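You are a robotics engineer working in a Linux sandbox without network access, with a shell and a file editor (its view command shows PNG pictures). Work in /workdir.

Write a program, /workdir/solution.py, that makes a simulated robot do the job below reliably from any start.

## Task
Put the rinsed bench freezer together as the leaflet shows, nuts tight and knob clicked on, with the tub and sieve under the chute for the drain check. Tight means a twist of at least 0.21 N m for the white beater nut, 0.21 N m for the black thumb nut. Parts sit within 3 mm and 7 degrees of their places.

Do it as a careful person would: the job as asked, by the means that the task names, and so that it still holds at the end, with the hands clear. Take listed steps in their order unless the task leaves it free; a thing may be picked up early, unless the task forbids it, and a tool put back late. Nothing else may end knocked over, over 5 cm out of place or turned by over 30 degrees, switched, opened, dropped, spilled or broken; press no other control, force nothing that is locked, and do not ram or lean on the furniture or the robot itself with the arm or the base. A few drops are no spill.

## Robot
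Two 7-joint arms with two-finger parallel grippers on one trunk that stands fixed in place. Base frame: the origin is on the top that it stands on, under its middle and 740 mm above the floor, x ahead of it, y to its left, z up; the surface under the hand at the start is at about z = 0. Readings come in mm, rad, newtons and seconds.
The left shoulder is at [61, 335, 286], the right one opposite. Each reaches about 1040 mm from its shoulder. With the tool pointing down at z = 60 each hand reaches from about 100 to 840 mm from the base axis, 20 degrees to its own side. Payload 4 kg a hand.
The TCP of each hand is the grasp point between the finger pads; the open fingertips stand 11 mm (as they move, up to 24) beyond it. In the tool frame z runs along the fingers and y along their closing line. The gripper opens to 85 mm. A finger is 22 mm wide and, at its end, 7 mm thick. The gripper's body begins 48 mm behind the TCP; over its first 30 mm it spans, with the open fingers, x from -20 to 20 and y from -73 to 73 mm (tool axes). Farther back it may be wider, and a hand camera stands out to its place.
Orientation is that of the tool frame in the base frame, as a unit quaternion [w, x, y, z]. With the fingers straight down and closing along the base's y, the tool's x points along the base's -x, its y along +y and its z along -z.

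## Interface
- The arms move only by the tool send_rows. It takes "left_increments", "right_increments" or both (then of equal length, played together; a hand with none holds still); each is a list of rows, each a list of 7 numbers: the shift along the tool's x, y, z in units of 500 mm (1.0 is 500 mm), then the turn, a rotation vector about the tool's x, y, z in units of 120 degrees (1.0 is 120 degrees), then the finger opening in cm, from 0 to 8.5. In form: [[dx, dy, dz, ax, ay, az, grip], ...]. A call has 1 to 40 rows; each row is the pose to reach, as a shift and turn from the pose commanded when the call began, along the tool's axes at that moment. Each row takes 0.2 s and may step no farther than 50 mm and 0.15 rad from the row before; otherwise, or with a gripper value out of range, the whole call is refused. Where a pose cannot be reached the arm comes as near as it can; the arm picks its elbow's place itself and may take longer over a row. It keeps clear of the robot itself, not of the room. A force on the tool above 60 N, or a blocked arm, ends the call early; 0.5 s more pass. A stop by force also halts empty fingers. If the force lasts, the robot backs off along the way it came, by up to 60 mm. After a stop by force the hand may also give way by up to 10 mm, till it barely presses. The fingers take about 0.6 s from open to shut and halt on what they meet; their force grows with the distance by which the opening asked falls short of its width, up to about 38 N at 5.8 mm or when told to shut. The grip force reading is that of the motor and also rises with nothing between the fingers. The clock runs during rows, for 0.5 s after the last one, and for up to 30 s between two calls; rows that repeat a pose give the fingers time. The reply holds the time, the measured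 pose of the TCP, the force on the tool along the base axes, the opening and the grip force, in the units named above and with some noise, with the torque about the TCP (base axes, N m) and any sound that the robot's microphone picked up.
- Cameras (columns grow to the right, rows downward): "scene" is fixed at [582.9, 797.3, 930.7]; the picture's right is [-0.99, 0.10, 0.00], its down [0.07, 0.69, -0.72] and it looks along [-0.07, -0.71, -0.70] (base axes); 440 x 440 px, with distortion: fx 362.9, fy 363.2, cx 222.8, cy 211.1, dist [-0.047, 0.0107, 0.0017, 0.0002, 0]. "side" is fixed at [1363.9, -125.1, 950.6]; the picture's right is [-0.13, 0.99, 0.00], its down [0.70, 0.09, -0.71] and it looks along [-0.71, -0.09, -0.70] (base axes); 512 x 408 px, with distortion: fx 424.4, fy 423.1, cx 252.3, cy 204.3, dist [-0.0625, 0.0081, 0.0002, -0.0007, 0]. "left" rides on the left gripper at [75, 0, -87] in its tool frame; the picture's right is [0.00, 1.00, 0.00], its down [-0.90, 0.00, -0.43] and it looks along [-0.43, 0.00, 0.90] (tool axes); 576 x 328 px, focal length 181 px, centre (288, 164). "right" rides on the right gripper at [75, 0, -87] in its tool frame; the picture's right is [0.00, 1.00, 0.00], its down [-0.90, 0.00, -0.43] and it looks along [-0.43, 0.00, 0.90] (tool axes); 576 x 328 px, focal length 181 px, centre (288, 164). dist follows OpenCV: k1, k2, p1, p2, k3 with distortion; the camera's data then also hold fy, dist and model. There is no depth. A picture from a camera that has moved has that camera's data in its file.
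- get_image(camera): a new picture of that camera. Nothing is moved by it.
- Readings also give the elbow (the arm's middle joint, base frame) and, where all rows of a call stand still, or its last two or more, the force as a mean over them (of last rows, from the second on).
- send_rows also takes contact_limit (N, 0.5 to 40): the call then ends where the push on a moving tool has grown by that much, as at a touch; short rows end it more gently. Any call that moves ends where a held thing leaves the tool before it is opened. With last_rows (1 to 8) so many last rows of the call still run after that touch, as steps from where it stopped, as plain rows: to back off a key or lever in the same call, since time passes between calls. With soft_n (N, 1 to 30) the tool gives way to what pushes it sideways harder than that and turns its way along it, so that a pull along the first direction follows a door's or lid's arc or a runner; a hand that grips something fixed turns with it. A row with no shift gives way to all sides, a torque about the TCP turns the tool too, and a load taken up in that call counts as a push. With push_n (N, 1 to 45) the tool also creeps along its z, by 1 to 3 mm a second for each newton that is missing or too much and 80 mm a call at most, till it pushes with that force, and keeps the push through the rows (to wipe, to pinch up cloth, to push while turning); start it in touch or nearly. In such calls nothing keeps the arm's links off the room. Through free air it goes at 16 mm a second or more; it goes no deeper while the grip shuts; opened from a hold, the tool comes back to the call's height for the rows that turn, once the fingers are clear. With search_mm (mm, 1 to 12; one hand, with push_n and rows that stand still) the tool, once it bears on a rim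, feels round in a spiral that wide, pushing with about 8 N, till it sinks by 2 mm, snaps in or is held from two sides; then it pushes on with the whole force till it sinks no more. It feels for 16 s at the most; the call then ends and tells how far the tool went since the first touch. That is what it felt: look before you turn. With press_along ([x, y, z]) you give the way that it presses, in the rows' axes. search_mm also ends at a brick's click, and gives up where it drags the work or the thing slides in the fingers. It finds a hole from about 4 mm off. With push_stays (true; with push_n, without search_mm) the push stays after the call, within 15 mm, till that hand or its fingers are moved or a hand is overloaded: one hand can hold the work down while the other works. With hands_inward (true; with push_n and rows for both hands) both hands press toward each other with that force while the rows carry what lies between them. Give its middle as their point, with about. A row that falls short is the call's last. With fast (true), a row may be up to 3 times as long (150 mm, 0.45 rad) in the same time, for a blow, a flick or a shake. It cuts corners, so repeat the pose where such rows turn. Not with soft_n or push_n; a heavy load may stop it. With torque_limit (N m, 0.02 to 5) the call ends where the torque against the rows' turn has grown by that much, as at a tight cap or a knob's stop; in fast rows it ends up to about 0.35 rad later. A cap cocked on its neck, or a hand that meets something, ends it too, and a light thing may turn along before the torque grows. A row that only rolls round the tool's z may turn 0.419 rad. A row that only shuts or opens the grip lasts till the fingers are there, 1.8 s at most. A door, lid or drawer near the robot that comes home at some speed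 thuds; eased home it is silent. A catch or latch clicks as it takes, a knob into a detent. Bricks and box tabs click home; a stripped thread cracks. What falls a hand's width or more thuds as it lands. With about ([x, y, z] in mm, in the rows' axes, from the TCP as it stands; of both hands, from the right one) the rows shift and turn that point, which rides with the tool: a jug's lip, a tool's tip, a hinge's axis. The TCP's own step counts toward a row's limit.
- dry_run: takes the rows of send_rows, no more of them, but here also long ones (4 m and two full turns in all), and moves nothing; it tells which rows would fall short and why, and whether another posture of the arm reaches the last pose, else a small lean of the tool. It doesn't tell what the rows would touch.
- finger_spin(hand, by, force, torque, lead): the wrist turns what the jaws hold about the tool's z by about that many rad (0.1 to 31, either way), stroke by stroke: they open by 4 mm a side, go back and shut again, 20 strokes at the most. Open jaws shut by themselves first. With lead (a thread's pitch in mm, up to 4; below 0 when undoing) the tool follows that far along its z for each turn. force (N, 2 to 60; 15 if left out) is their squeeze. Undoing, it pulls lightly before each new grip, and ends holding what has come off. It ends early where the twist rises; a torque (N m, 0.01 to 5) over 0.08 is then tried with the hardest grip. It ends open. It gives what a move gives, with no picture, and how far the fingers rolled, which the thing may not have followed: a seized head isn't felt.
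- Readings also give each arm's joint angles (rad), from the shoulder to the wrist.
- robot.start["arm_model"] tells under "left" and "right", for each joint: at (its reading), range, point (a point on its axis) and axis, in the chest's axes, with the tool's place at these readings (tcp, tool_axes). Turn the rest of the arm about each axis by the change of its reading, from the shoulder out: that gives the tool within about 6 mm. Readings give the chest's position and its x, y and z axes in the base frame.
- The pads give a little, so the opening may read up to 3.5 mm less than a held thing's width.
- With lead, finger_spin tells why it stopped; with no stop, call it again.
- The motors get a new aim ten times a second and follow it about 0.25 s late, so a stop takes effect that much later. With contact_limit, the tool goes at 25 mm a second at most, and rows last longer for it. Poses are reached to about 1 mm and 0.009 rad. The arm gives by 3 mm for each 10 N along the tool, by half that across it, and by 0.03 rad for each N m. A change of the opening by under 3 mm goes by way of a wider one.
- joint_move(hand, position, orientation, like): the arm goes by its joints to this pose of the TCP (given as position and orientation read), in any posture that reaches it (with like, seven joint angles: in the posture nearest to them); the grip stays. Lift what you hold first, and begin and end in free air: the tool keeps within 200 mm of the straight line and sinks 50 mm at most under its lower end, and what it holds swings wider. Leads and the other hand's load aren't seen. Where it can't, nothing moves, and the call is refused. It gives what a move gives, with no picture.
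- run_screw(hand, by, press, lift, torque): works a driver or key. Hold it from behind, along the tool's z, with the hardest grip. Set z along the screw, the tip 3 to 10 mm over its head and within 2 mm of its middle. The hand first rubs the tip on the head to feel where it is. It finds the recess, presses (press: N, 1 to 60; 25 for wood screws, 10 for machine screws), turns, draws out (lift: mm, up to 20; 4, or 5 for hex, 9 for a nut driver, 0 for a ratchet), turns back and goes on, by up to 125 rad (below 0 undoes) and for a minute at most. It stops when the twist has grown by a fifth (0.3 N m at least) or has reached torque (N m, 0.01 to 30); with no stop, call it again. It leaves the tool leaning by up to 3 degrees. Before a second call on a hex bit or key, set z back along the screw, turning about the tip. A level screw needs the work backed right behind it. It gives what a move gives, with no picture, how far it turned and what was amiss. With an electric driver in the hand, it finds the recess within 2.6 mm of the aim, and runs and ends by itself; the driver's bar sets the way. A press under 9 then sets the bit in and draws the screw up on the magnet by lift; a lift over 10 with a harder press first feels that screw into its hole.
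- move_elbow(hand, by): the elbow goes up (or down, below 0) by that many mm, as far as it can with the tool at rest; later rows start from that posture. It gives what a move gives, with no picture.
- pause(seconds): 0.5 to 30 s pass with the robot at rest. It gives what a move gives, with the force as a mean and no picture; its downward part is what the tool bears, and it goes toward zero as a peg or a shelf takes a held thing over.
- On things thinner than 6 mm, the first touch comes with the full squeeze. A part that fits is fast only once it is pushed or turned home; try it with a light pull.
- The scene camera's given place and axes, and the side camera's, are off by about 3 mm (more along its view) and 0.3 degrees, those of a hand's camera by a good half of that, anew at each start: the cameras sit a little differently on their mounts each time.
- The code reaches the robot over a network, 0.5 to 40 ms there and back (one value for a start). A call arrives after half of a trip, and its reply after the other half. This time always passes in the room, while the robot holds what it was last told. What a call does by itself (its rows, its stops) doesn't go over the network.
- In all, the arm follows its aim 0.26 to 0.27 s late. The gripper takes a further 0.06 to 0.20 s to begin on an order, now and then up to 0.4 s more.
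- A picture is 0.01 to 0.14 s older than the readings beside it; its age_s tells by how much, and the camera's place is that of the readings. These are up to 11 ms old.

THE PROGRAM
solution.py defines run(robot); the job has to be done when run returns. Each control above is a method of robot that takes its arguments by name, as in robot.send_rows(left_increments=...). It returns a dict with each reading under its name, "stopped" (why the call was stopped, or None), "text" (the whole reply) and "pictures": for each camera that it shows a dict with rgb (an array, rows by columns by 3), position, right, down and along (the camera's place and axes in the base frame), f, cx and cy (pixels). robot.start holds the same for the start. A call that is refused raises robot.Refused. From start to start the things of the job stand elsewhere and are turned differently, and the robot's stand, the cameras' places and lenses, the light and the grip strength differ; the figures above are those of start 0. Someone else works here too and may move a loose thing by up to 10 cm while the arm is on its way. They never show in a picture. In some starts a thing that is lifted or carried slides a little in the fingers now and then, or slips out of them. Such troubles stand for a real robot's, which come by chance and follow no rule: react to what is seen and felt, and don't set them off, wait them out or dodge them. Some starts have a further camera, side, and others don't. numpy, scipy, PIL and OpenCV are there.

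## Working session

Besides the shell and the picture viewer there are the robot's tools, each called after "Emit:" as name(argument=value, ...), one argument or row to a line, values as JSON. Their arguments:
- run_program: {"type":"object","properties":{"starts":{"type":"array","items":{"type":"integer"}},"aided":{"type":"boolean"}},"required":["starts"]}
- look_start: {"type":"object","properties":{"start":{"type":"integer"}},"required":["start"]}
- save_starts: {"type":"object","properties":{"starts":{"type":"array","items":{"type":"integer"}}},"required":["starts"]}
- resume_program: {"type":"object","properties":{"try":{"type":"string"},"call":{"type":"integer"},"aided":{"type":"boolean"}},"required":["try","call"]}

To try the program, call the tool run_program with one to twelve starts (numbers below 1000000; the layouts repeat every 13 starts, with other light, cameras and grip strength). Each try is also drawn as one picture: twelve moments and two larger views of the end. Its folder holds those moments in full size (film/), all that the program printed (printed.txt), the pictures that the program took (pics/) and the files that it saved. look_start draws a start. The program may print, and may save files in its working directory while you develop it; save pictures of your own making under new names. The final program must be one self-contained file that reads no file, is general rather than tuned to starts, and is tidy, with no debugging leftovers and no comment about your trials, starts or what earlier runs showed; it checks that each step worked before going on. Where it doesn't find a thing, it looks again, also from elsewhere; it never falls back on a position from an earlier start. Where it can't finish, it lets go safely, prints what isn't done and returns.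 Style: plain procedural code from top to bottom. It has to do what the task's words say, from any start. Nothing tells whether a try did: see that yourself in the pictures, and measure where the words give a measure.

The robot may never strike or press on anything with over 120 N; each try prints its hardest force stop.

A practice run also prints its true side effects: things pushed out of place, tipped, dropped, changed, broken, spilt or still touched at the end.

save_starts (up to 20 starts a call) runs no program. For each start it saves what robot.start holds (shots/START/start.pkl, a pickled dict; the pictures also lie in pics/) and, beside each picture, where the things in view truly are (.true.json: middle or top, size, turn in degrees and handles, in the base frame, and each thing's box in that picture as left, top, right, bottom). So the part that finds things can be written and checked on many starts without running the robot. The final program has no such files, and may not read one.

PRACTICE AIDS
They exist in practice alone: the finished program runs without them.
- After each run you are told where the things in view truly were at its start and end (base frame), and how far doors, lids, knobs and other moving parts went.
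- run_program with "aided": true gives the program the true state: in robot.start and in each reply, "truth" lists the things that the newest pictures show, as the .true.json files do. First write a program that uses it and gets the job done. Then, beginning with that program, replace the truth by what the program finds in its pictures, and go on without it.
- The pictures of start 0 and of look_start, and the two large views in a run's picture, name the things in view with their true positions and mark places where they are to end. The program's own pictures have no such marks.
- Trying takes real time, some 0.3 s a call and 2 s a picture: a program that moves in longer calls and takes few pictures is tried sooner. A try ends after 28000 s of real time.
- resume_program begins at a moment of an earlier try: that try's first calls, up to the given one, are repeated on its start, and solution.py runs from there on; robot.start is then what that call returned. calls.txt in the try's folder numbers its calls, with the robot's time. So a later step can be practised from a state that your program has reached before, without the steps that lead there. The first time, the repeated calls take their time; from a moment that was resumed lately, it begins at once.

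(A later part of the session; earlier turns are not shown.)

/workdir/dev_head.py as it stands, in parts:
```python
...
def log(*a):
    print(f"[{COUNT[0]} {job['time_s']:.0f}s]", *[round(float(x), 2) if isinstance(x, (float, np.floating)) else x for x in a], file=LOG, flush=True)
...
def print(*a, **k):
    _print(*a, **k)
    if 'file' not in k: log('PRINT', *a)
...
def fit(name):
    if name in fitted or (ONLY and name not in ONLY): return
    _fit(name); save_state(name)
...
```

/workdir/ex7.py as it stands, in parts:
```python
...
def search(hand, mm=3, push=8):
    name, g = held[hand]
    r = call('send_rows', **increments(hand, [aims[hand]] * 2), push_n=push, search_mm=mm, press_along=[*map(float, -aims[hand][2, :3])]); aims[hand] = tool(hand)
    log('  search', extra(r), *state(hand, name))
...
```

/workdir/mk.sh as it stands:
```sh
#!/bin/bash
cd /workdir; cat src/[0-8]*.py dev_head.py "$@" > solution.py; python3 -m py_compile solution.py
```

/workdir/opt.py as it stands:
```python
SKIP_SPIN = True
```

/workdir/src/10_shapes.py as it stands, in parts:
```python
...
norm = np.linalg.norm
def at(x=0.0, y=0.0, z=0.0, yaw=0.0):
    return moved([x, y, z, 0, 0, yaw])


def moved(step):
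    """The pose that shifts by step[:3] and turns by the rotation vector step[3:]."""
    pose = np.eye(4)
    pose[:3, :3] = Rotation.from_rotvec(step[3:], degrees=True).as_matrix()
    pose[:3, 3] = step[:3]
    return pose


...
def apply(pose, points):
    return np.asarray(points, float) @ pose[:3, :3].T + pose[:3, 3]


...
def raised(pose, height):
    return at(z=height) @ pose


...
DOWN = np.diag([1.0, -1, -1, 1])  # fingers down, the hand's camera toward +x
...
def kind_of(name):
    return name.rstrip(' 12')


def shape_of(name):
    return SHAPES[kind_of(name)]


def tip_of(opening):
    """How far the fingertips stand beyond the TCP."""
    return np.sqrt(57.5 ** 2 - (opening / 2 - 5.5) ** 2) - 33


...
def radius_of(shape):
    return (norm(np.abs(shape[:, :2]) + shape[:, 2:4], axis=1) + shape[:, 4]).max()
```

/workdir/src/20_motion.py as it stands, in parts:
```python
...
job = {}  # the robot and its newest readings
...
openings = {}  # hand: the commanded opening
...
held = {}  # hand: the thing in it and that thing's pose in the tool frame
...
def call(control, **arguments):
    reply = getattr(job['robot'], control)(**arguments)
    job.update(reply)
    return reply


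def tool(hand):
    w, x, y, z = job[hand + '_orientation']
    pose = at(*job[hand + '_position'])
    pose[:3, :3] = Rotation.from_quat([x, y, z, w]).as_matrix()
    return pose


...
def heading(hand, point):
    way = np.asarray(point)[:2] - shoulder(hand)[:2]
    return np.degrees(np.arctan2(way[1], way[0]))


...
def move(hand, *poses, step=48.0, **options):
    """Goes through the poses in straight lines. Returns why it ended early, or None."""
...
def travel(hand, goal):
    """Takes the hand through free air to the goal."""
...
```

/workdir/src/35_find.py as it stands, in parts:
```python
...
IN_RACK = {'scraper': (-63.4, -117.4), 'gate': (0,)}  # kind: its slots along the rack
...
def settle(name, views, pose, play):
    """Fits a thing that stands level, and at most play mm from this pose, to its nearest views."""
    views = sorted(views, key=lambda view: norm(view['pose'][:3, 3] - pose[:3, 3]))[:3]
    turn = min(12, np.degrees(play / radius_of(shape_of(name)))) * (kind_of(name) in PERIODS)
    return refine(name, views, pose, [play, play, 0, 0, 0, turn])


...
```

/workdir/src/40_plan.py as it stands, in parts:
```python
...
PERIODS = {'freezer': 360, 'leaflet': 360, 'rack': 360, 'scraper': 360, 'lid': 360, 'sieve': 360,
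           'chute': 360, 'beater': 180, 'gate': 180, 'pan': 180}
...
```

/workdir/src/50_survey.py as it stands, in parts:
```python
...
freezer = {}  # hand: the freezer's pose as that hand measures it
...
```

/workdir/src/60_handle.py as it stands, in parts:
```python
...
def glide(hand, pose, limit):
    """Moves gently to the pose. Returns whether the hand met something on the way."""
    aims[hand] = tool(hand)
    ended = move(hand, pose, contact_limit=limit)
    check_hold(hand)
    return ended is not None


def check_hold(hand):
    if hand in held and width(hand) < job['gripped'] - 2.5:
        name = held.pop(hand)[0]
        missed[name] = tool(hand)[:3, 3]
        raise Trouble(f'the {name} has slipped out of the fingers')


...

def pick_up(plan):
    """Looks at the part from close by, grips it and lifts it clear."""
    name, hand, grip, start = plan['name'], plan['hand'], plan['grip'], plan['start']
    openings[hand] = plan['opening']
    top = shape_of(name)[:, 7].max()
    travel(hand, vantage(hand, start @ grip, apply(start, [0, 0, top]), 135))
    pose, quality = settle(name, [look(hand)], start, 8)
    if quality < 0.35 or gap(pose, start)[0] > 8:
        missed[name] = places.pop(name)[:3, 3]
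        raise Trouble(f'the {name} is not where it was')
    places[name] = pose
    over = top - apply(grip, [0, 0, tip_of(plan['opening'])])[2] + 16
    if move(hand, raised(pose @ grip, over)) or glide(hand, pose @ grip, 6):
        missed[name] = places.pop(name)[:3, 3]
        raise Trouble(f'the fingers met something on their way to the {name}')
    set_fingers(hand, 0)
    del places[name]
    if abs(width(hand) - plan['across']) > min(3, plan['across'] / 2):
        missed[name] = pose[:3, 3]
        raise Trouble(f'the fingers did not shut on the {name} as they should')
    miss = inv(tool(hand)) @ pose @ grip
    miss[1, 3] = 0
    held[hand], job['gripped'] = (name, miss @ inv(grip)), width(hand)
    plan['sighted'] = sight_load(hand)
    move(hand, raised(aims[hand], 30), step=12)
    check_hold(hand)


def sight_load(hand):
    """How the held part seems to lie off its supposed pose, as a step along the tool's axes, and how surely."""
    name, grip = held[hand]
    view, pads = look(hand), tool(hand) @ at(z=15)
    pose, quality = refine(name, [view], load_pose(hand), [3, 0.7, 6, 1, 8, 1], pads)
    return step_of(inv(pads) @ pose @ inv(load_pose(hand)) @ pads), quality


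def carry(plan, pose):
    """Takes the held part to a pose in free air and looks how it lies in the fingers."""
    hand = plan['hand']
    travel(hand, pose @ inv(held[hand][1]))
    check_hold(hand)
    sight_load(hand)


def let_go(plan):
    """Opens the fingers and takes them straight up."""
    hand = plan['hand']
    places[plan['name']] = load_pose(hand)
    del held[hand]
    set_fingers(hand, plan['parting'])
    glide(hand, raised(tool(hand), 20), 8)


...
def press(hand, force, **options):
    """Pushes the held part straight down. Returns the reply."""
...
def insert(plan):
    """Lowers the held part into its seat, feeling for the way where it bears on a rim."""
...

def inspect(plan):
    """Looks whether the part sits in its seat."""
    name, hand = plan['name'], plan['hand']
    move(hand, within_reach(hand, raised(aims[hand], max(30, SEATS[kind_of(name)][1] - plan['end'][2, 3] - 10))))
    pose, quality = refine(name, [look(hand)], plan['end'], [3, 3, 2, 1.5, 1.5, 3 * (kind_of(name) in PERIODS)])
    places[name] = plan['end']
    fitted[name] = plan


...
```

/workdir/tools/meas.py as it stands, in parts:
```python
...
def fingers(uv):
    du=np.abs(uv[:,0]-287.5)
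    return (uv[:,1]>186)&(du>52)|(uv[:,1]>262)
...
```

```bash
cd /workdir; python3 - <<'E'
s=open('src/35_find.py').read()
s=s.replace("""    turn = min(12, np.degrees(play / radius_of(shape_of(name)))) * (kind_of(name) in PERIODS)
""","""    turn = min(12, np.degrees(play / radius_of(shape_of(name))))
    turn *= kind_of(name) in PERIODS and kind_of(name) not in IN_RACK
""")
open('src/35_find.py','w').write(s)
s=open('src/20_motion.py').read()
s=s.replace("""    job.update(reply)
    return reply
""","""    job.update(reply)
    job['snapped'] = job.get('snapped') or 'snap' in reply['text']
    return reply
""")
open('src/20_motion.py','w').write(s)
s=open('src/60_handle.py').read()
s=s.replace("""    if move(hand, raised(pose @ grip, over)) or glide(hand, pose @ grip, 6):
""","""    travel(hand, raised(pose @ grip, over))
    if glide(hand, pose @ grip, 6):
""")
s=s.replace("""    check_hold(hand)
    sight_load(hand)
""","""    check_hold(hand)
    step, quality = sight_load(hand)
    name, grip = held[hand]
    if radius_of(shape_of(name)) > 40 and quality > 0.35:
        held[hand] = name, at(z=15) @ moved(step * [1, 1, 0, 0, 0, 1]) @ at(z=-15) @ grip
""")
s=s.replace("""def inspect(plan):""",'''def press_gasket(plan):
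    """Presses the gasket down round the neck with the shut fingers."""
    hand = plan['hand']
    openings[hand] = 0
    for turn in (30, 150, 270):
        point = apply(freezer[hand] @ at(yaw=turn), [73, 0, 178 + tip_of(0)])
        pose = at(*point, heading(hand, point)) @ DOWN
        travel(hand, raised(pose, 14))
        glide(hand, raised(pose, -5), 8)
        if tool(hand)[2, 3] - point[2] > 2.5:
            press(hand, 8, search_mm=3)
        glide(hand, raised(tool(hand), 12), 8)


def inspect(plan):''')
s=s.replace("""            pick_up(plan)
            insert(plan)
            if name == 'knob':
                press(plan['hand'], 20)
""","""            pick_up(plan)
            job['snapped'] = False
            insert(plan)
            if name == 'knob' and not job['snapped']:
                press(plan['hand'], 20)
""")
s=s.replace("""                let_go(plan)
            inspect(plan)""","""                let_go(plan)
            if name == 'gasket':
                press_gasket(plan)
            inspect(plan)""")
open('src/60_handle.py','w').write(s)
E
./mk.sh opt.py
```

```text
(no output)
```

Emit:
run_program(
  starts=[14,2,16,4,18,6,8,9,10,11,12,20],
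  aided=true,
)

```text
start 14: the program ran to its end; ended at 701 s after 454 calls; force stops 0; side effects: none; picture: runs/015_start14/film.png
truly, at the start (base frame, mm): shaft seal middle [606.0, -433.0, 6.0], turned -173.0 degrees; lid gasket middle [388.0, -464.0, 5.0], turned 78.0 degrees; small beater middle [467.0, -418.0, 26.0], turned 138.0 degrees; scraper middle [603.0, -643.0, 41.0], turned 92.0 degrees; scraper middle [601.0, -589.0, 41.0], turned 92.0 degrees; barrel lid middle [424.0, -738.0, 12.0], turned 71.0 degrees; feed hopper middle [200.0, 39.0, 29.0], turned 116.0 degrees; finger guard middle [288.0, 131.0, 11.0], turned -148.0 degrees; hopper cover middle [396.0, 229.0, 13.0], turned 102.0 degrees; outlet gate middle [598.0, -525.0, 58.0], turned 92.0 degrees; drip pan middle [545.0, -93.0, 10.0], turned -4.0 degrees; drain tub middle [579.0, 45.0, 27.0], turned 100.0 degrees; small sieve middle [403.0, -42.0, 18.0], turned 94.0 degrees; outlet chute middle [465.0, 103.0, 14.0], turned 87.0 degrees; white beater nut middle [575.0, -719.0, 9.0], turned 131.0 degrees; black thumb nut middle [465.0, 302.0, 9.0], turned -57.0 degrees
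truly, at the end (base frame, mm): shaft seal middle [355.0, -250.0, 101.0], turned -111.0 degrees; lid gasket middle [355.0, -252.0, 173.0], turned 108.0 degrees; small beater middle [355.0, -250.0, 124.0], turned -90.0 degrees; scraper middle [355.0, -298.0, 135.0], turned -90.0 degrees; scraper middle [354.0, -201.0, 135.0], turned 90.0 degrees; barrel lid middle [355.0, -250.0, 190.0], turned 90.0 degrees; feed hopper middle [320.0, -251.0, 215.0], turned 61.0 degrees; finger guard middle [320.0, -251.0, 229.0], turned 167.0 degrees; hopper cover middle [319.0, -250.0, 251.0], turned 57.0 degrees; outlet gate middle [468.0, -250.0, 140.0], turned -90.0 degrees; drip pan middle [548.0, -250.0, 14.0], turned 0.0 degrees; drain tub middle [549.0, -252.0, 35.0], turned 72.0 degrees; small sieve middle [548.0, -217.0, 53.0], turned 90.0 degrees; outlet chute middle [502.0, -250.0, 85.0], turned 90.0 degrees; white beater nut middle [355.0, -250.0, 165.0], turned -159.0 degrees; black thumb nut middle [375.0, -159.0, 200.0], turned -118.0 degrees
Trying again: the sieve has slipped out of the fingers
The freezer is put together.

start 2: the program ran to its end; ended at 620 s after 405 calls; force stops 0; side effects: none; picture: runs/015_start2/film.png
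truly, at the start (base frame, mm): shaft seal middle [612.0, -401.0, 6.0], turned -175.0 degrees; lid gasket middle [303.0, -440.0, 5.0], turned -83.0 degrees; small beater middle [491.0, -463.0, 26.0], turned 132.0 degrees; scraper middle [560.0, -705.0, 41.0], turned 94.0 degrees; scraper middle [557.0, -651.0, 41.0], turned 94.0 degrees; barrel lid middle [359.0, -740.0, 12.0], turned 162.0 degrees; feed hopper middle [298.0, 86.0, 29.0], turned 79.0 degrees; finger guard middle [413.0, 20.0, 11.0], turned -69.0 degrees; hopper cover middle [323.0, 247.0, 13.0], turned 4.0 degrees; outlet gate middle [553.0, -588.0, 58.0], turned 94.0 degrees; drip pan middle [526.0, -95.0, 10.0], turned 92.0 degrees; drain tub middle [568.0, 67.0, 27.0], turned 92.0 degrees; small sieve middle [271.0, -85.0, 18.0], turned 176.0 degrees; outlet chute middle [455.0, 153.0, 14.0], turned 148.0 degrees; white beater nut middle [611.0, -497.0, 9.0], turned 166.0 degrees; black thumb nut middle [227.0, 101.0, 9.0], turned -50.0 degrees
truly, at the end (base frame, mm): shaft seal middle [355.0, -250.0, 101.0], turned -156.0 degrees; lid gasket middle [355.0, -250.0, 173.0], turned -68.0 degrees; small beater middle [355.0, -250.0, 124.0], turned -90.0 degrees; scraper middle [355.0, -299.0, 135.0], turned -90.0 degrees; scraper middle [355.0, -202.0, 135.0], turned 90.0 degrees; barrel lid middle [355.0, -250.0, 190.0], turned 90.0 degrees; feed hopper middle [320.0, -251.0, 215.0], turned 33.0 degrees; finger guard middle [320.0, -251.0, 229.0], turned -99.0 degrees; hopper cover middle [320.0, -250.0, 251.0], turned -41.0 degrees; outlet gate middle [468.0, -249.0, 140.0], turned -90.0 degrees; drip pan middle [548.0, -251.0, 14.0], turned 0.0 degrees; drain tub middle [550.0, -252.0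, 35.0], turned 62.0 degrees; small sieve middle [271.0, -85.0, 18.0], turned 176.0 degrees; outlet chute middle [455.0, 153.0, 14.0], turned 148.0 degrees; white beater nut middle [355.0, -250.0, 165.0], turned -134.0 degrees; black thumb nut middle [375.0, -341.0, 200.0], turned -73.0 degrees
Trying again: the fingers met something on their way to the beater
Trying again: no grip gets the sieve out from where it lies
Trying again: no grip gets the sieve out from where it lies
Trying again: no grip gets the sieve out from where it lies
Trying again: no grip gets the sieve out from where it lies
Trying again: no grip gets the sieve out from where it lies
Trying again: no grip gets the sieve out from where it lies
Trying again: no grip gets the sieve out from where it lies
Stopped: the sieve could not be fitted. Not done: sieve, chute

start 16: the program ran to its end; ended at 825 s after 442 calls; force stops 0; side effects: none; picture: runs/015_start16/film.png
truly, at the start (base frame, mm): shaft seal middle [423.0, -577.0, 6.0], turned 44.0 degrees; lid gasket middle [420.0, -450.0, 5.0], turned 85.0 degrees; small beater middle [357.0, -472.0, 27.0], turned 158.0 degrees; scraper middle [569.0, -681.0, 41.0], turned 84.0 degrees; scraper middle [575.0, -627.0, 41.0], turned 84.0 degrees; barrel lid middle [401.0, -743.0, 12.0], turned -55.0 degrees; feed hopper middle [366.0, 18.0, 29.0], turned 172.0 degrees; finger guard middle [467.0, 105.0, 11.0], turned -17.0 degrees; hopper cover middle [612.0, 250.0, 13.0], turned -180.0 degrees; outlet gate middle [581.0, -564.0, 58.0], turned 84.0 degrees; drip pan middle [517.0, -94.0, 10.0], turned 87.0 degrees; drain tub middle [575.0, 54.0, 27.0], turned 93.0 degrees; small sieve middle [283.0, -97.0, 18.0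], turned -167.0 degrees; outlet chute middle [554.0, 147.0, 14.0], turned 2.0 degrees; white beater nut middle [609.0, -438.0, 9.0], turned -1.0 degrees; black thumb nut middle [477.0, 185.0, 9.0], turned 10.0 degrees
truly, at the end (base frame, mm): shaft seal middle [355.0, -250.0, 101.0], turned 80.0 degrees; lid gasket middle [355.0, -250.0, 173.0], turned 114.0 degrees; small beater middle [355.0, -250.0, 124.0], turned -91.0 degrees; scraper middle [355.0, -298.0, 135.0], turned -91.0 degrees; scraper middle [355.0, -201.0, 135.0], turned 90.0 degrees; barrel lid middle [354.0, -250.0, 190.0], turned 90.0 degrees; feed hopper middle [319.0, -250.0, 215.0], turned 143.0 degrees; finger guard middle [319.0, -250.0, 229.0], turned -47.0 degrees; hopper cover middle [319.0, -250.0, 251.0], turned 135.0 degrees; outlet gate middle [622.0, -651.0, 8.0], turned 11.0 degrees; drip pan middle [517.0, -94.0, 10.0], turned 87.0 degrees; drain tub middle [575.0, 54.0, 27.0], turned 93.0 degrees; small sieve middle [283.0, -97.0, 18.0], turned -167.0 degrees; outlet chute middle [554.0, 147.0, 14.0], turned 2.0 degrees; white beater nut middle [355.0, -250.0, 165.0], turned 62.0 degrees; black thumb nut middle [375.0, -159.0, 200.0], turned 8.0 degrees
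Trying again: the gate is not where it was
Trying again: the gate is not where it was
Trying again: the gate does not go into its seat
Trying again: the fingers did not shut on the gate as they should
Trying again: the fingers did not shut on the gate as they should
Trying again: the gate is not where it was
Trying again: the fingers did not shut on the gate as they should
Stopped: the gate could not be fitted. Not done: gate, knob, pan, tub, sieve, chute

start 4: the program crashed; ended at 478 s after 346 calls; force stops 0; side effects: none; picture: runs/015_start4/film.png
truly, at the start (base frame, mm): shaft seal middle [564.0, -68.0, 6.0], turned -101.0 degrees; lid gasket middle [490.0, -303.0, 5.0], turned 135.0 degrees; small beater middle [590.0, -207.0, 26.0], turned -179.0 degrees; scraper middle [815.0, -254.0, 41.0], turned 140.0 degrees; scraper middle [774.0, -220.0, 41.0], turned 140.0 degrees; barrel lid middle [707.0, -437.0, 12.0], turned 43.0 degrees; feed hopper middle [183.0, -79.0, 29.0], turned -81.0 degrees; finger guard middle [143.0, 377.0, 11.0], turned 109.0 degrees; hopper cover middle [114.0, 108.0, 13.0], turned -167.0 degrees; outlet gate middle [725.0, -179.0, 58.0], turned 140.0 degrees; drip pan middle [387.0, 103.0, 10.0], turned 133.0 degrees; drain tub middle [298.0, 212.0, 27.0], turned 128.0 degrees; small sieve middle [252.0, 47.0, 18.0], turned 136.0 degrees; outlet chute middle [186.0, 183.0, 14.0], turned 134.0 degrees; white beater nut middle [632.0, -63.0, 9.0], turned 51.0 degrees; black thumb nut middle [195.0, 326.0, 9.0], turned -66.0 degrees
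truly, at the end (base frame, mm): shaft seal middle [358.0, -138.0, 101.0], turned -37.0 degrees; lid gasket middle [357.0, -138.0, 173.0], turned 180.0 degrees; small beater middle [357.0, -138.0, 124.0], turned 137.0 degrees; scraper middle [322.0, -105.0, 135.0], turned 137.0 degrees; scraper middle [392.0, -171.0, 135.0], turned -44.0 degrees; barrel lid middle [358.0, -138.0, 190.0], turned 135.0 degrees; feed hopper middle [183.0, -79.0, 29.0], turned -81.0 degrees; finger guard middle [143.0, 377.0, 11.0], turned 109.0 degrees; hopper cover middle [114.0, 108.0, 13.0], turned -167.0 degrees; outlet gate middle [725.0, -179.0, 58.0], turned 140.0 degrees; drip pan middle [387.0, 103.0, 10.0], turned 133.0 degrees; drain tub middle [298.0, 212.0, 27.0], turned 128.0 degrees; small sieve middle [252.0, 47.0, 18.0], turned 136.0 degrees; outlet chute middle [186.0, 183.0, 14.0], turned 134.0 degrees; white beater nut middle [357.0, -138.0, 165.0], turned 22.0 degrees; black thumb nut middle [307.0, -59.0, 200.0], turned -98.0 degrees
Trying again: the fingers met something on their way to the gasket
Trying again: the right hand does not get to [ 19. 207.  55.]
Trying again: the right hand does not get to [ 19. 207.  55.]
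Trying again: the right hand does not get to [ 19. 207.  55.]
The right arm keeps its posture: it found no way there; nothing moved
The right arm keeps its posture: it found no way there; nothing moved
The right arm keeps its posture: it found no way there; nothing moved
Trying again: the right hand does not get to [ 19. 207.  55.]
The right arm keeps its posture: it found no way there; nothing moved
Trying again: the right hand does not get to [ 19. 207.  55.]
Trying again: the right hand does not get to [ 19. 207.  55.]
Trying again: the right hand does not get to [ 19. 207.  55.]
Stopped: the black nut 2 could not be fitted. Not done: black nut 2, hopper, guard, cover, gate, knob, pan, tub, sieve, chute
Traceback (most recent call last):
  File "solution.py", line 1323, in run
    park(hand)
    ~~~~^^^^^^
  File "solution.py", line 402, in park
    travel(hand, at(x, y, 340, side * 38) @ DOWN)
    ~~~~~~^^^^^^^^^^^^^^^^^^^^^^^^^^^^^^^^^^^^^^^
  File "solution.py", line 426, in travel
    raise Trouble(f'the {hand} hand does not get to {goal[:3, 3].round()}')
<run_path>.Trouble: the right hand does not get to [ 390. -590.  340.]

start 18: the program ran to its end; ended at 803 s after 527 calls; force stops 0; side effects: none; picture: runs/015_start18/film.png
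truly, at the start (base frame, mm): shaft seal middle [560.0, -407.0, 6.0], turned -114.0 degrees; lid gasket middle [358.0, -452.0, 5.0], turned 93.0 degrees; small beater middle [409.0, -469.0, 27.0], turned 119.0 degrees; scraper middle [601.0, -677.0, 41.0], turned 92.0 degrees; scraper middle [599.0, -623.0, 41.0], turned 92.0 degrees; barrel lid middle [426.0, -708.0, 12.0], turned -68.0 degrees; feed hopper middle [340.0, 45.0, 29.0], turned 89.0 degrees; finger guard middle [463.0, 167.0, 11.0], turned -11.0 degrees; hopper cover middle [403.0, 272.0, 13.0], turned 110.0 degrees; outlet gate middle [597.0, -559.0, 58.0], turned 92.0 degrees; drip pan middle [550.0, -61.0, 10.0], turned 84.0 degrees; drain tub middle [569.0, 89.0, 27.0], turned 96.0 degrees; small sieve middle [340.0, -74.0, 18.0], turned 17.0 degrees; outlet chute middle [171.0, -211.0, 14.0], turned -108.0 degrees; white beater nut middle [509.0, -369.0, 9.0], turned -92.0 degrees; black thumb nut middle [383.0, 106.0, 9.0], turned 13.0 degrees
truly, at the end (base frame, mm): shaft seal middle [355.0, -250.0, 101.0], turned -86.0 degrees; lid gasket middle [355.0, -251.0, 173.0], turned 122.0 degrees; small beater middle [355.0, -250.0, 124.0], turned -90.0 degrees; scraper middle [355.0, -299.0, 135.0], turned -90.0 degrees; scraper middle [355.0, -202.0, 135.0], turned 90.0 degrees; barrel lid middle [355.0, -249.0, 190.0], turned 90.0 degrees; feed hopper middle [320.0, -250.0, 215.0], turned 44.0 degrees; finger guard middle [319.0, -250.0, 229.0], turned -42.0 degrees; hopper cover middle [320.0, -251.0, 251.0], turned 65.0 degrees; outlet gate middle [468.0, -249.0, 140.0], turned -90.0 degrees; drip pan middle [548.0, -251.0, 14.0], turned 0.0 degrees; drain tub middle [550.0, -251.0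, 35.0], turned 71.0 degrees; small sieve middle [547.0, -216.0, 53.0], turned 91.0 degrees; outlet chute middle [502.0, -250.0, 85.0], turned 90.0 degrees; white beater nut middle [355.0, -250.0, 165.0], turned 14.0 degrees; black thumb nut middle [375.0, -341.0, 200.0], turned -47.0 degrees
Trying again: the right hand was stopped on its way: stopped in row 12 (right hand): the held thing left the tool; the commanded pose is now the measured one
Also: the beater has slipped out of the fingers
Trying again: the right hand was stopped on its way: stopped in row 9 (right hand): the held thing left the tool; the commanded pose is now the measured one
Also: the lid has slipped out of the fingers
Trying again: the lid is not where it was
Trying again: the right hand was stopped on its way: stopped in row 12 (right hand): the held thing left the tool; the commanded pose is now the measured one
Also: the lid has slipped out of the fingers
Trying again: the right hand was stopped on its way: stopped in row 14 (right hand): the held thing left the tool; the commanded pose is now the measured one
Also: the black nut 1 has slipped out of the fingers
The freezer is put together.

start 6: the program ran to its end; ended at 628 s after 432 calls; force stops 0; side effects: none; picture: runs/015_start6/film.png
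truly, at the start (base frame, mm): shaft seal middle [486.0, -544.0, 6.0], turned -179.0 degrees; lid gasket middle [321.0, -433.0, 5.0], turned 103.0 degrees; small beater middle [513.0, -417.0, 26.0], turned 96.0 degrees; scraper middle [554.0, -676.0, 41.0], turned 89.0 degrees; scraper middle [555.0, -622.0, 41.0], turned 89.0 degrees; barrel lid middle [350.0, -747.0, 12.0], turned -6.0 degrees; feed hopper middle [377.0, -82.0, 29.0], turned 110.0 degrees; finger guard middle [280.0, 199.0, 11.0], turned -21.0 degrees; hopper cover middle [411.0, 255.0, 13.0], turned 97.0 degrees; outlet gate middle [556.0, -558.0, 58.0], turned 89.0 degrees; drip pan middle [517.0, -101.0, 10.0], turned -92.0 degrees; drain tub middle [531.0, 41.0, 27.0], turned -11.0 degrees; small sieve middle [197.0, -42.0, 18.0], turned -164.0 degrees; outlet chute middle [395.0, 114.0, 14.0], turned 120.0 degrees; white beater nut middle [625.0, -197.0, 9.0], turned -175.0 degrees; black thumb nut middle [628.0, 29.0, 9.0], turned -80.0 degrees
truly, at the end (base frame, mm): shaft seal middle [355.0, -250.0, 101.0], turned -118.0 degrees; lid gasket middle [356.0, -250.0, 173.0], turned 132.0 degrees; small beater middle [356.0, -250.0, 124.0], turned -91.0 degrees; scraper middle [355.0, -298.0, 135.0], turned -91.0 degrees; scraper middle [356.0, -201.0, 135.0], turned 90.0 degrees; barrel lid middle [354.0, -250.0, 190.0], turned 90.0 degrees; feed hopper middle [320.0, -250.0, 215.0], turned 63.0 degrees; finger guard middle [319.0, -249.0, 229.0], turned -67.0 degrees; hopper cover middle [319.0, -250.0, 251.0], turned 52.0 degrees; outlet gate middle [468.0, -250.0, 140.0], turned -90.0 degrees; drip pan middle [548.0, -250.0, 14.0], turned 180.0 degrees; drain tub middle [548.0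, -249.0, 35.0], turned -41.0 degrees; small sieve middle [547.0, -215.0, 53.0], turned 90.0 degrees; outlet chute middle [502.0, -250.0, 85.0], turned 90.0 degrees; white beater nut middle [355.0, -250.0, 165.0], turned -130.0 degrees; black thumb nut middle [375.0, -341.0, 200.0], turned -111.0 degrees
Trying again: the right hand was stopped on its way: stopped in row 9 (right hand): the arm was blocked; the commanded pose is now the measured one
Also: the gasket has slipped out of the fingers
The freezer is put together.

start 8: the program ran to its end; ended at 1973 s after 649 calls; force stops 0; side effects: none; picture: runs/015_start8/film.png
truly, at the start (base frame, mm): shaft seal middle [604.0, -451.0, 6.0], turned 83.0 degrees; lid gasket middle [340.0, -464.0, 5.0], turned 79.0 degrees; small beater middle [475.0, -414.0, 26.0], turned 117.0 degrees; scraper middle [575.0, -642.0, 41.0], turned 90.0 degrees; scraper middle [575.0, -588.0, 41.0], turned 90.0 degrees; barrel lid middle [404.0, -682.0, 12.0], turned -13.0 degrees; feed hopper middle [125.0, -161.0, 29.0], turned -111.0 degrees; finger guard middle [523.0, 199.0, 11.0], turned -173.0 degrees; hopper cover middle [311.0, 149.0, 13.0], turned -61.0 degrees; outlet gate middle [575.0, -525.0, 58.0], turned 90.0 degrees; drip pan middle [579.0, -92.0, 10.0], turned 87.0 degrees; drain tub middle [578.0, 57.0, 27.0], turned 97.0 degrees; small sieve middle [393.0, -29.0, 18.0], turned 99.0 degrees; outlet chute middle [471.0, 16.0, 14.0], turned 94.0 degrees; white beater nut middle [596.0, -366.0, 9.0], turned 52.0 degrees; black thumb nut middle [476.0, 108.0, 9.0], turned -47.0 degrees
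truly, at the end (base frame, mm): shaft seal middle [355.0, -250.0, 101.0], turned 70.0 degrees; lid gasket middle [355.0, -251.0, 173.0], turned 123.0 degrees; small beater middle [355.0, -250.0, 124.0], turned -90.0 degrees; scraper middle [355.0, -202.0, 135.0], turned 90.0 degrees; scraper middle [355.0, -299.0, 135.0], turned -90.0 degrees; barrel lid middle [365.0, -252.0, 190.0], turned 96.0 degrees; feed hopper middle [130.0, -161.0, 29.0], turned -120.0 degrees; finger guard middle [523.0, 199.0, 11.0], turned -173.0 degrees; hopper cover middle [311.0, 149.0, 13.0], turned -61.0 degrees; outlet gate middle [575.0, -525.0, 58.0], turned 90.0 degrees; drip pan middle [579.0, -92.0, 10.0], turned 87.0 degrees; drain tub middle [578.0, 57.0, 27.0], turned 97.0 degrees; small sieve middle [393.0, -29.0, 18.0], turned 99.0 degrees; outlet chute middle [471.0, 16.0, 14.0], turned 94.0 degrees; white beater nut middle [355.0, -250.0, 165.0], turned 169.0 degrees; black thumb nut middle [375.0, -159.0, 200.0], turned -63.0 degrees
Trying again: the right hand was stopped on its way: stopped in row 7 (right hand): the held thing left the tool; the commanded pose is now the measured one
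Also: the beater has slipped out of the fingers
Trying again: the hopper does not go into its seat
Trying again: the hopper does not go into its seat
Trying again: the hopper does not go into its seat
Trying again: the hopper does not go into its seat
Trying again: the hopper does not go into its seat
Trying again: the hopper does not go into its seat
Trying again: the hopper does not go into its seat
Stopped: the hopper could not be fitted. Not done: hopper, guard, cover, gate, knob, pan, tub, sieve, chute

start 9: the program ran to its end; ended at 633 s after 404 calls; force stops 0; side effects: none; picture: runs/015_start9/film.png
truly, at the start (base frame, mm): shaft seal middle [551.0, -348.0, 6.0], turned -23.0 degrees; lid gasket middle [323.0, -477.0, 5.0], turned 94.0 degrees; small beater middle [499.0, -460.0, 26.0], turned 146.0 degrees; scraper middle [549.0, -700.0, 41.0], turned 84.0 degrees; scraper middle [555.0, -647.0, 41.0], turned 84.0 degrees; barrel lid middle [389.0, -708.0, 12.0], turned 173.0 degrees; feed hopper middle [254.0, -70.0, 29.0], turned 121.0 degrees; finger guard middle [540.0, 283.0, 11.0], turned 113.0 degrees; hopper cover middle [405.0, 184.0, 13.0], turned -145.0 degrees; outlet gate middle [562.0, -583.0, 58.0], turned 84.0 degrees; drip pan middle [553.0, -94.0, 10.0], turned 90.0 degrees; drain tub middle [562.0, 63.0, 27.0], turned 72.0 degrees; small sieve middle [402.0, -20.0, 18.0], turned 94.0 degrees; outlet chute middle [326.0, 49.0, 14.0], turned 95.0 degrees; white beater nut middle [612.0, -407.0, 9.0], turned 7.0 degrees; black thumb nut middle [452.0, 259.0, 9.0], turned -111.0 degrees
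truly, at the end (base frame, mm): shaft seal middle [355.0, -250.0, 101.0], turned 83.0 degrees; lid gasket middle [355.0, -249.0, 173.0], turned 139.0 degrees; small beater middle [355.0, -250.0, 124.0], turned -90.0 degrees; scraper middle [355.0, -298.0, 135.0], turned -91.0 degrees; scraper middle [355.0, -201.0, 135.0], turned 90.0 degrees; barrel lid middle [354.0, -250.0, 190.0], turned 90.0 degrees; feed hopper middle [321.0, -249.0, 215.0], turned 78.0 degrees; finger guard middle [320.0, -248.0, 229.0], turned 23.0 degrees; hopper cover middle [322.0, -249.0, 251.0], turned 170.0 degrees; outlet gate middle [488.0, -429.0, 5.0], turned 48.0 degrees; drip pan middle [553.0, -94.0, 10.0], turned 90.0 degrees; drain tub middle [562.0, 63.0, 27.0], turned 72.0 degrees; small sieve middle [402.0, -20.0, 18.0], turned 94.0 degrees; outlet chute middle [326.0, 49.0, 14.0], turned 95.0 degrees; white beater nut middle [355.0, -250.0, 165.0], turned 67.0 degrees; black thumb nut middle [375.0, -341.0, 200.0], turned -168.0 degrees
Trying again: the right hand was stopped on its way: stopped in row 10 (right hand): the held thing left the tool; the commanded pose is now the measured one
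Also: the beater has slipped out of the fingers
Trying again: the right hand was stopped on its way: stopped in row 7 (right hand): the held thing left the tool; the commanded pose is now the measured one
Also: the lid has slipped out of the fingers
Trying again: the lid is not where it was
Trying again: the right hand was stopped on its way: stopped in row 14 (right hand): the held thing left the tool; the commanded pose is now the measured one
Also: the gate has slipped out of the fingers
Trying again: the gate is not where it was
Trying again: the gate is not where it was
Trying again: the fingers did not shut on the gate as they should
Trying again: the gate is not where it was
Trying again: the gate is not where it was
Trying again: the gate is not where it was
Stopped: the gate could not be fitted. Not done: gate, knob, pan, tub, sieve, chute

start 10: the program ran to its end; ended at 247 s after 156 calls; force stops 0; side effects: none; picture: runs/015_start10/film.png
truly, at the start (base frame, mm): shaft seal middle [526.0, -362.0, 6.0], turned 150.0 degrees; lid gasket middle [318.0, -411.0, 5.0], turned 90.0 degrees; small beater middle [490.0, -469.0, 26.0], turned 141.0 degrees; scraper middle [587.0, -621.0, 41.0], turned 90.0 degrees; scraper middle [587.0, -567.0, 41.0], turned 90.0 degrees; barrel lid middle [398.0, -708.0, 12.0], turned 120.0 degrees; feed hopper middle [272.0, -41.0, 29.0], turned -134.0 degrees; finger guard middle [381.0, 142.0, 11.0], turned 89.0 degrees; hopper cover middle [293.0, 256.0, 13.0], turned -27.0 degrees; outlet gate middle [586.0, -504.0, 58.0], turned 90.0 degrees; drip pan middle [563.0, -100.0, 10.0], turned 82.0 degrees; drain tub middle [548.0, 50.0, 27.0], turned 93.0 degrees; small sieve middle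 [415.0, 7.0, 18.0], turned 85.0 degrees; outlet chute middle [506.0, 148.0, 14.0], turned 4.0 degrees; white beater nut middle [629.0, -229.0, 9.0], turned -160.0 degrees; black thumb nut middle [280.0, 80.0, 9.0], turned -60.0 degrees
truly, at the end (base frame, mm): shaft seal middle [526.0, -362.0, 6.0], turned 150.0 degrees; lid gasket middle [316.0, -414.0, 5.0], turned 89.0 degrees; small beater middle [490.0, -469.0, 26.0], turned 141.0 degrees; scraper middle [587.0, -621.0, 41.0], turned 90.0 degrees; scraper middle [587.0, -567.0, 41.0], turned 90.0 degrees; barrel lid middle [398.0, -708.0, 12.0], turned 120.0 degrees; feed hopper middle [272.0, -41.0, 29.0], turned -134.0 degrees; finger guard middle [381.0, 142.0, 11.0], turned 89.0 degrees; hopper cover middle [293.0, 256.0, 13.0], turned -27.0 degrees; outlet gate middle [586.0, -504.0, 58.0], turned 90.0 degrees; drip pan middle [563.0, -100.0, 10.0], turned 82.0 degrees; drain tub middle [548.0, 50.0, 27.0], turned 93.0 degrees; small sieve middle [415.0, 7.0, 18.0], turned 85.0 degrees; outlet chute middle [506.0, 148.0, 14.0], turned 4.0 degrees; white beater nut middle [629.0, -229.0, 9.0], turned -160.0 degrees; black thumb nut middle [280.0, 80.0, 9.0], turned -60.0 degrees
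Trying again: the gasket has slipped out of the fingers
Trying again: the gasket has slipped out of the fingers
Trying again: the gasket has slipped out of the fingers
Trying again: the gasket has slipped out of the fingers
Trying again: the gasket has slipped out of the fingers
Trying again: the gasket has slipped out of the fingers
Trying again: the gasket has slipped out of the fingers
Stopped: the gasket could not be fitted. Not done: gasket, seal, beater, scraper 1, scraper 2, white nut, lid, black nut 1, black nut 2, hopper, guard, cover, gate, knob, pan, tub, sieve, chute

start 11: the program ran to its end; ended at 837 s after 443 calls; force stops 0; side effects: none; picture: runs/015_start11/film.png
truly, at the start (base frame, mm): shaft seal middle [589.0, -491.0, 6.0], turned -25.0 degrees; lid gasket middle [381.0, -459.0, 5.0], turned 102.0 degrees; small beater middle [471.0, -428.0, 26.0], turned 122.0 degrees; scraper middle [572.0, -686.0, 41.0], turned 91.0 degrees; scraper middle [571.0, -632.0, 41.0], turned 91.0 degrees; barrel lid middle [405.0, -687.0, 12.0], turned 100.0 degrees; feed hopper middle [300.0, -43.0, 29.0], turned 70.0 degrees; finger guard middle [270.0, 253.0, 11.0], turned 160.0 degrees; hopper cover middle [406.0, 101.0, 13.0], turned -79.0 degrees; outlet gate middle [570.0, -569.0, 58.0], turned 91.0 degrees; drip pan middle [546.0, -75.0, 10.0], turned -78.0 degrees; drain tub middle [537.0, 72.0, 27.0], turned 91.0 degrees; small sieve middle [402.0, -44.0, 18.0], turned 88.0 degrees; outlet chute middle [175.0, -155.0, 14.0], turned -85.0 degrees; white beater nut middle [604.0, -437.0, 9.0], turned 27.0 degrees; black thumb nut middle [576.0, 217.0, 9.0], turned 42.0 degrees
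truly, at the end (base frame, mm): shaft seal middle [355.0, -250.0, 101.0], turned 35.0 degrees; lid gasket middle [356.0, -250.0, 173.0], turned 131.0 degrees; small beater middle [355.0, -250.0, 124.0], turned -91.0 degrees; scraper middle [355.0, -299.0, 135.0], turned -90.0 degrees; scraper middle [356.0, -202.0, 135.0], turned 89.0 degrees; barrel lid middle [354.0, -250.0, 190.0], turned 90.0 degrees; feed hopper middle [320.0, -249.0, 215.0], turned 37.0 degrees; finger guard middle [319.0, -251.0, 229.0], turned 99.0 degrees; hopper cover middle [319.0, -249.0, 251.0], turned -109.0 degrees; outlet gate middle [605.0, -525.0, 9.0], turned -177.0 degrees; drip pan middle [546.0, -75.0, 10.0], turned -78.0 degrees; drain tub middle [537.0, 72.0, 27.0], turned 91.0 degrees; small sieve middle [402.0, -44.0, 18.0], turned 88.0 degrees; outlet chute middle [175.0, -155.0, 14.0], turned -85.0 degrees; white beater nut middle [355.0, -250.0, 165.0], turned 85.0 degrees; black thumb nut middle [375.0, -159.0, 200.0], turned -18.0 degrees
Trying again: the beater is not where it was
Trying again: the gate does not go into its seat
Trying again: the fingers did not shut on the gate as they should
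Trying again: the fingers did not shut on the gate as they should
Trying again: the fingers did not shut on the gate as they should
Trying again: the fingers did not shut on the gate as they should
Trying again: the fingers did not shut on the gate as they should
Trying again: the fingers did not shut on the gate as they should
Stopped: the gate could not be fitted. Not done: gate, knob, pan, tub, sieve, chute

start 12: the program ran to its end; ended at 546 s after 266 calls; force stops 0; side effects: none; picture: runs/015_start12/film.png
truly, at the start (base frame, mm): shaft seal middle [526.0, -338.0, 6.0], turned -112.0 degrees; lid gasket middle [355.0, -427.0, 5.0], turned 97.0 degrees; small beater middle [478.0, -450.0, 26.0], turned 105.0 degrees; scraper middle [528.0, -716.0, 41.0], turned 95.0 degrees; scraper middle [523.0, -662.0, 41.0], turned 95.0 degrees; barrel lid middle [383.0, -714.0, 12.0], turned -86.0 degrees; feed hopper middle [177.0, -178.0, 29.0], turned -45.0 degrees; finger guard middle [272.0, 139.0, 11.0], turned 93.0 degrees; hopper cover middle [409.0, 139.0, 13.0], turned -8.0 degrees; outlet gate middle [517.0, -599.0, 58.0], turned 95.0 degrees; drip pan middle [541.0, -94.0, 10.0], turned 88.0 degrees; drain tub middle [566.0, 34.0, 27.0], turned 94.0 degrees; small sieve middle [402.0, -20.0, 18.0], turned 94.0 degrees; outlet chute middle [466.0, 42.0, 14.0], turned 99.0 degrees; white beater nut middle [616.0, -293.0, 9.0], turned 25.0 degrees; black thumb nut middle [537.0, 187.0, 9.0], turned 31.0 degrees
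truly, at the end (base frame, mm): shaft seal middle [526.0, -338.0, 6.0], turned -112.0 degrees; lid gasket middle [391.0, -396.0, 72.0], turned 75.0 degrees; small beater middle [478.0, -450.0, 26.0], turned 105.0 degrees; scraper middle [528.0, -716.0, 41.0], turned 95.0 degrees; scraper middle [523.0, -662.0, 41.0], turned 95.0 degrees; barrel lid middle [383.0, -714.0, 12.0], turned -86.0 degrees; feed hopper middle [177.0, -178.0, 29.0], turned -45.0 degrees; finger guard middle [272.0, 139.0, 11.0], turned 93.0 degrees; hopper cover middle [409.0, 139.0, 13.0], turned -8.0 degrees; outlet gate middle [517.0, -599.0, 58.0], turned 95.0 degrees; drip pan middle [541.0, -94.0, 10.0], turned 88.0 degrees; drain tub middle [566.0, 34.0, 27.0], turned 94.0 degrees; small sieve middle [402.0, -20.0, 18.0], turned 94.0 degrees; outlet chute middle [466.0, 42.0, 14.0], turned 99.0 degrees; white beater nut middle [616.0, -293.0, 9.0], turned 25.0 degrees; black thumb nut middle [537.0, 187.0, 9.0], turned 31.0 degrees
Trying again: the right hand was stopped on its way: stopped in row 3 (right hand): the held thing left the tool; the commanded pose is now the measured one
Also: the gasket has slipped out of the fingers
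Trying again: the right hand was stopped on its way: stopped in row 10 (right hand): the arm was blocked; the commanded pose is now the measured one
Also: the gasket has slipped out of the fingers
Trying again: the gasket is not to be seen
Trying again: the gasket is not to be seen
Trying again: the gasket is not to be seen
Trying again: the gasket is not to be seen
Trying again: the gasket is not to be seen
Stopped: the gasket could not be fitted. Not done: gasket, seal, beater, scraper 1, scraper 2, white nut, lid, black nut 1, black nut 2, hopper, guard, cover, gate, knob, pan, tub, sieve, chute

start 20: the program ran to its end; ended at 976 s after 596 calls; force stops 0; side effects: sf tub on the floor; picture: runs/015_start20/film.png
truly, at the start (base frame, mm): shaft seal middle [611.0, -371.0, 6.0], turned 7.0 degrees; lid gasket middle [313.0, -439.0, 5.0], turned 115.0 degrees; small beater middle [490.0, -466.0, 26.0], turned 151.0 degrees; scraper middle [589.0, -625.0, 41.0], turned 83.0 degrees; scraper middle [596.0, -572.0, 41.0], turned 83.0 degrees; barrel lid middle [383.0, -685.0, 12.0], turned 20.0 degrees; feed hopper middle [236.0, 12.0, 29.0], turned -137.0 degrees; finger guard middle [267.0, 187.0, 11.0], turned -34.0 degrees; hopper cover middle [405.0, 219.0, 13.0], turned 166.0 degrees; outlet gate middle [604.0, -509.0, 58.0], turned 83.0 degrees; drip pan middle [560.0, -69.0, 10.0], turned 83.0 degrees; drain tub middle [580.0, 75.0, 27.0], turned 61.0 degrees; small sieve middle [364.0, -52.0, 18.0], turned 73.0 degrees; outlet chute middle [371.0, 101.0, 14.0], turned 121.0 degrees; white beater nut middle [608.0, -430.0, 9.0], turned -30.0 degrees; black thumb nut middle [608.0, 207.0, 9.0], turned -106.0 degrees
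truly, at the end (base frame, mm): shaft seal middle [355.0, -249.0, 101.0], turned 31.0 degrees; lid gasket middle [356.0, -251.0, 173.0], turned 130.0 degrees; small beater middle [355.0, -250.0, 124.0], turned -90.0 degrees; scraper middle [355.0, -201.0, 135.0], turned 90.0 degrees; scraper middle [355.0, -298.0, 135.0], turned -90.0 degrees; barrel lid middle [355.0, -250.0, 190.0], turned 90.0 degrees; feed hopper middle [320.0, -251.0, 215.0], turned 177.0 degrees; finger guard middle [319.0, -250.0, 229.0], turned -93.0 degrees; hopper cover middle [320.0, -250.0, 251.0], turned 121.0 degrees; outlet gate middle [468.0, -250.0, 140.0], turned -89.0 degrees; drip pan middle [547.0, -251.0, 14.0], turned 0.0 degrees; drain tub middle [729.0, 204.0, -713.0], turned -103.0 degrees; small sieve middle [364.0, -52.0, 18.0], turned 73.0 degrees; outlet chute middle [371.0, 101.0, 14.0], turned 121.0 degrees; white beater nut middle [355.0, -250.0, 165.0], turned 67.0 degrees; black thumb nut middle [375.0, -159.0, 200.0], turned -151.0 degrees
Trying again: the tub is not where it was
Trying again: the tub is not to be seen
Trying again: the tub is not to be seen
Trying again: the tub is not to be seen
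Trying again: the tub is not to be seen
Trying again: the tub is not to be seen
Trying again: the tub is not to be seen
Stopped: the tub could not be fitted. Not done: tub, sieve, chute
```

```bash
cd /workdir; cat > tools/ev.py <<'E'
import sys,re,glob
# prints the lines round troubles, compactly
def short(l):
    l=re.sub(r'stopped in row (\d+) \((\w+) hand\): ',r'STOP\1 ',l); l=l.replace('the force on the tool changed by as much as was asked','touch')
    l=re.sub(r'; the commanded.*?(one|line|lin|$)','',l); l=l.replace('send_r ','').replace("{'contact_limit': ",'{').replace('sight_load','sight')
    l=re.sub(r'<fit(<fit)?','',l); l=re.sub(r' +',' ',l); l=l.replace('[ ','[').replace(' ]',']').replace('pick_up<pick_up','pick'); return l.rstrip()[:W]
W=200
if __name__=='__main__':
    run,a,b=sys.argv[1],int(sys.argv[2]),int(sys.argv[3])
    for l in open(glob.glob(f'/workdir/runs/*{run}/log.txt')[-1]):
        m=re.match(r'\[(\d+) ',l)
        if m and a<=int(m[1])<=b and (len(sys.argv)<5 or re.search(sys.argv[4],l)): print(short(l))
E
python3 - <<'E'
import re,glob,numpy as np,sys
sys.path.insert(0,'/workdir/tools'); from ev import short
for f in sorted(glob.glob('/workdir/runs/015_*/log.txt')):
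    print('==',f.split('/')[3]); L=open(f).read().split('\n'); n=0
    for i,l in enumerate(L):
        m=re.search(r'FIT (.*) sight_load<carry.*TRUE-est \[(.*?)\] tilt (\d+)',l)
        if m:
            d=np.array(m[2].split(),float)
            if 2.8<np.linalg.norm(d)<40 or (int(m[3])>3 and np.linalg.norm(d)<40): print('  ',short(l))
        if ('left the tool' in l or 'blocked' in l) and 'PRINT' not in l: print('  ',short(l))
E
```

```text
== 015_start10
   [68 137s] . pick r [319.6 -483.5 59.4] w 0.0 F [0.5 -0.2 -0.3] load [-37.6 -161.3 31.2] t0 STOP3 the held thing left the tool
   [82 154s] . pick r [318.5 -483.2 60.2] w 0.0 F [-0.5 -0.2 0.5] load [-36.9 -161.1 30.9] t0 STOP3 the held thing left the tool
   [96 172s] . pick r [318. -486.6 59.4] w 0.0 F [0.3 -0.6 -0.6] load [-36.9 -164.4 30.2] t0 STOP3 the held thing left the tool
   [124 206s] . pick r [314.4 -484.2 60.3] w 0.1 F [-0.1 0.2 -0.7] load [-40.8 -162.2 30.3] t0 STOP3 the held thing left the tool
   [138 223s] . pick r [314.7 -484.5 61.7] w 0.0 F [0.3 0.4 0.] load [-40.4 -162.4 31.5] t0 STOP3 the held thing left the tool
   [152 240s] . pick r [315. -485. 58.6] w 0.0 F [0. 0.3 0.] load [-41.2 -162.8 30.2] t0 STOP3 the held thing left the tool
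== 015_start11
   [373 738s] FIT gate sight<carry<set_down [1.2 -0.5 -4.6 0.6 2.4 -0.3] 0.57 TRUE-est [-0.3 -6.4 9.6] tilt 17 yaw 0
== 015_start12
   [69 141s] . travel<carry<insert r [318. -487.6 118.7] w 0.1 F [0.1 -0.2 0.] load [1.4 -175.3 90.6] t1 STOP3 the held thing left the tool
   [84 160s] . travel<carry<insert r [337.9 -465.1 241.6] w 0.1 F [-0.5 0.5 -2.5] load [-4. -150.6 200.1] t11 STOP10 the arm was blocked stops so far: 1
== 015_start14
   [193 342s] FIT white nut sight<carry<insert [-0.8 0.2 2.6 -0. 3.8 0.] 0.68 TRUE-est [-0.9 -0.2 -3.2] tilt 1
== 015_start16
   [397 760s] FIT gate sight<carry<set_down [1.1 -0.7 4. 0.5 8.9 -0.5] 0.6 TRUE-est [-0.4 -8.2 4.3] tilt 12 yaw 0
== 015_start18
   [131 221s] . travel<carry<insert r [441.5 -349.3 248.7] w 0.1 F [-0.1 -0.4 0.8] load [86. -99.2 193.1] t0 STOP12 the held thing left the tool heard: thud
   [186 305s] FIT scraper 2 sight<carry<insert [1.8 -0.8 -1. 1. -1.8 -0.1] 0.58 TRUE-est [-0.1 0.2 -3.3] tilt 1 yaw -0
   [223 359s] . travel<carry<insert r [480.6 -527.9 124.] w 0.1 F [1.8 0.9 1.6] load [110.9 -311.6 92.7] t0 STOP9 the held thing left the tool
   [246 392s] . travel<carry<insert r [404.9 -419.2 240.7] w 0.2 F [-0.2 0. 0.3] load [59.7 -204.4 210.4] t0 STOP12 the held thing left the tool
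   [280 437s] . travel<carry<insert r [412. -105.7 238.1] w 0.2 F [0. 0.8 0.5] load [56.2 144.5 209.8] t1 STOP14 the held thing left the tool heard: thud
== 015_start2
   [207 353s] FIT lid sight<carry<insert [-0.6 0.3 2.7 0.8 0.6 1.3] 0.4 TRUE-est [-2.6 -1.1 -0.1] tilt 0 yaw -0
   [247 411s] FIT black nut 2 sight<carry<insert [-1.3 0.7 -4.8 0. 4.8 -0.] 0.61 TRUE-est [-1.2 -0.3 6.3] tilt 0
   [304 480s] FIT cover sight<carry<insert [-0.9 0.9 3.5 -0.4 1.6 0.1] 0.66 TRUE-est [0.6 -0.2 -2.8] tilt 0
== 015_start20
== 015_start4
== 015_start6
   [69 141s] . travel<carry<insert r [330. -493.1 251.3] w 7.3 F [-0.8 -2.5 0.] load [-22.1 -178. 208.3] t12 STOP9 the arm was blocked stops so far: 1
   [72 145s] FIT gasket sight<carry<set_down [1. 0.1 -0.3 1. -0.9 0.1] 0.35 TRUE-est [0.8 -2.7 20.1] tilt 18
== 015_start8
   [117 206s] . travel<carry<insert r [472.7 -405.3 233.9] w 0.0 F [0.5 -1. 0.3] load [115.5 -152.3 175.6] t1 STOP7 the held thing left the tool
   [134 230s] FIT beater sight<carry<insert [0.7 0.9 2.1 -0.4 0.5 -0.2] 0.67 TRUE-est [-0.3 -0.4 -3.3] tilt 0 yaw 0
   [212 351s] FIT lid sight<carry<insert [0.3 -0.3 0.7 -0.5 5.2 -0.6] 0.29 TRUE-est [-2. 2.2 -2.6] tilt 5 yaw 2
== 015_start9
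   [116 207s] . travel<carry<insert r [463.9 -365.5 241.] w 0.0 F [-0.3 0.4 -0.5] load [112. -115.2 184.6] t0 STOP10 the held thing left the tool heard: thud
   [208 345s] . travel<carry<insert r [443.2 -596.7 160.3] w 0.1 F [1.2 1.8 1.3] load [106.4 -313.8 129.5] t0 STOP7 the held thing left the tool
   [349 551s] . travel<carry<insert r [550.2 -409.2 212.6] w 0.0 F [-0.2 1.8 0.5] load [195. -158.8 111.6] t0 STOP14 the held thing left the tool heard: thud
```

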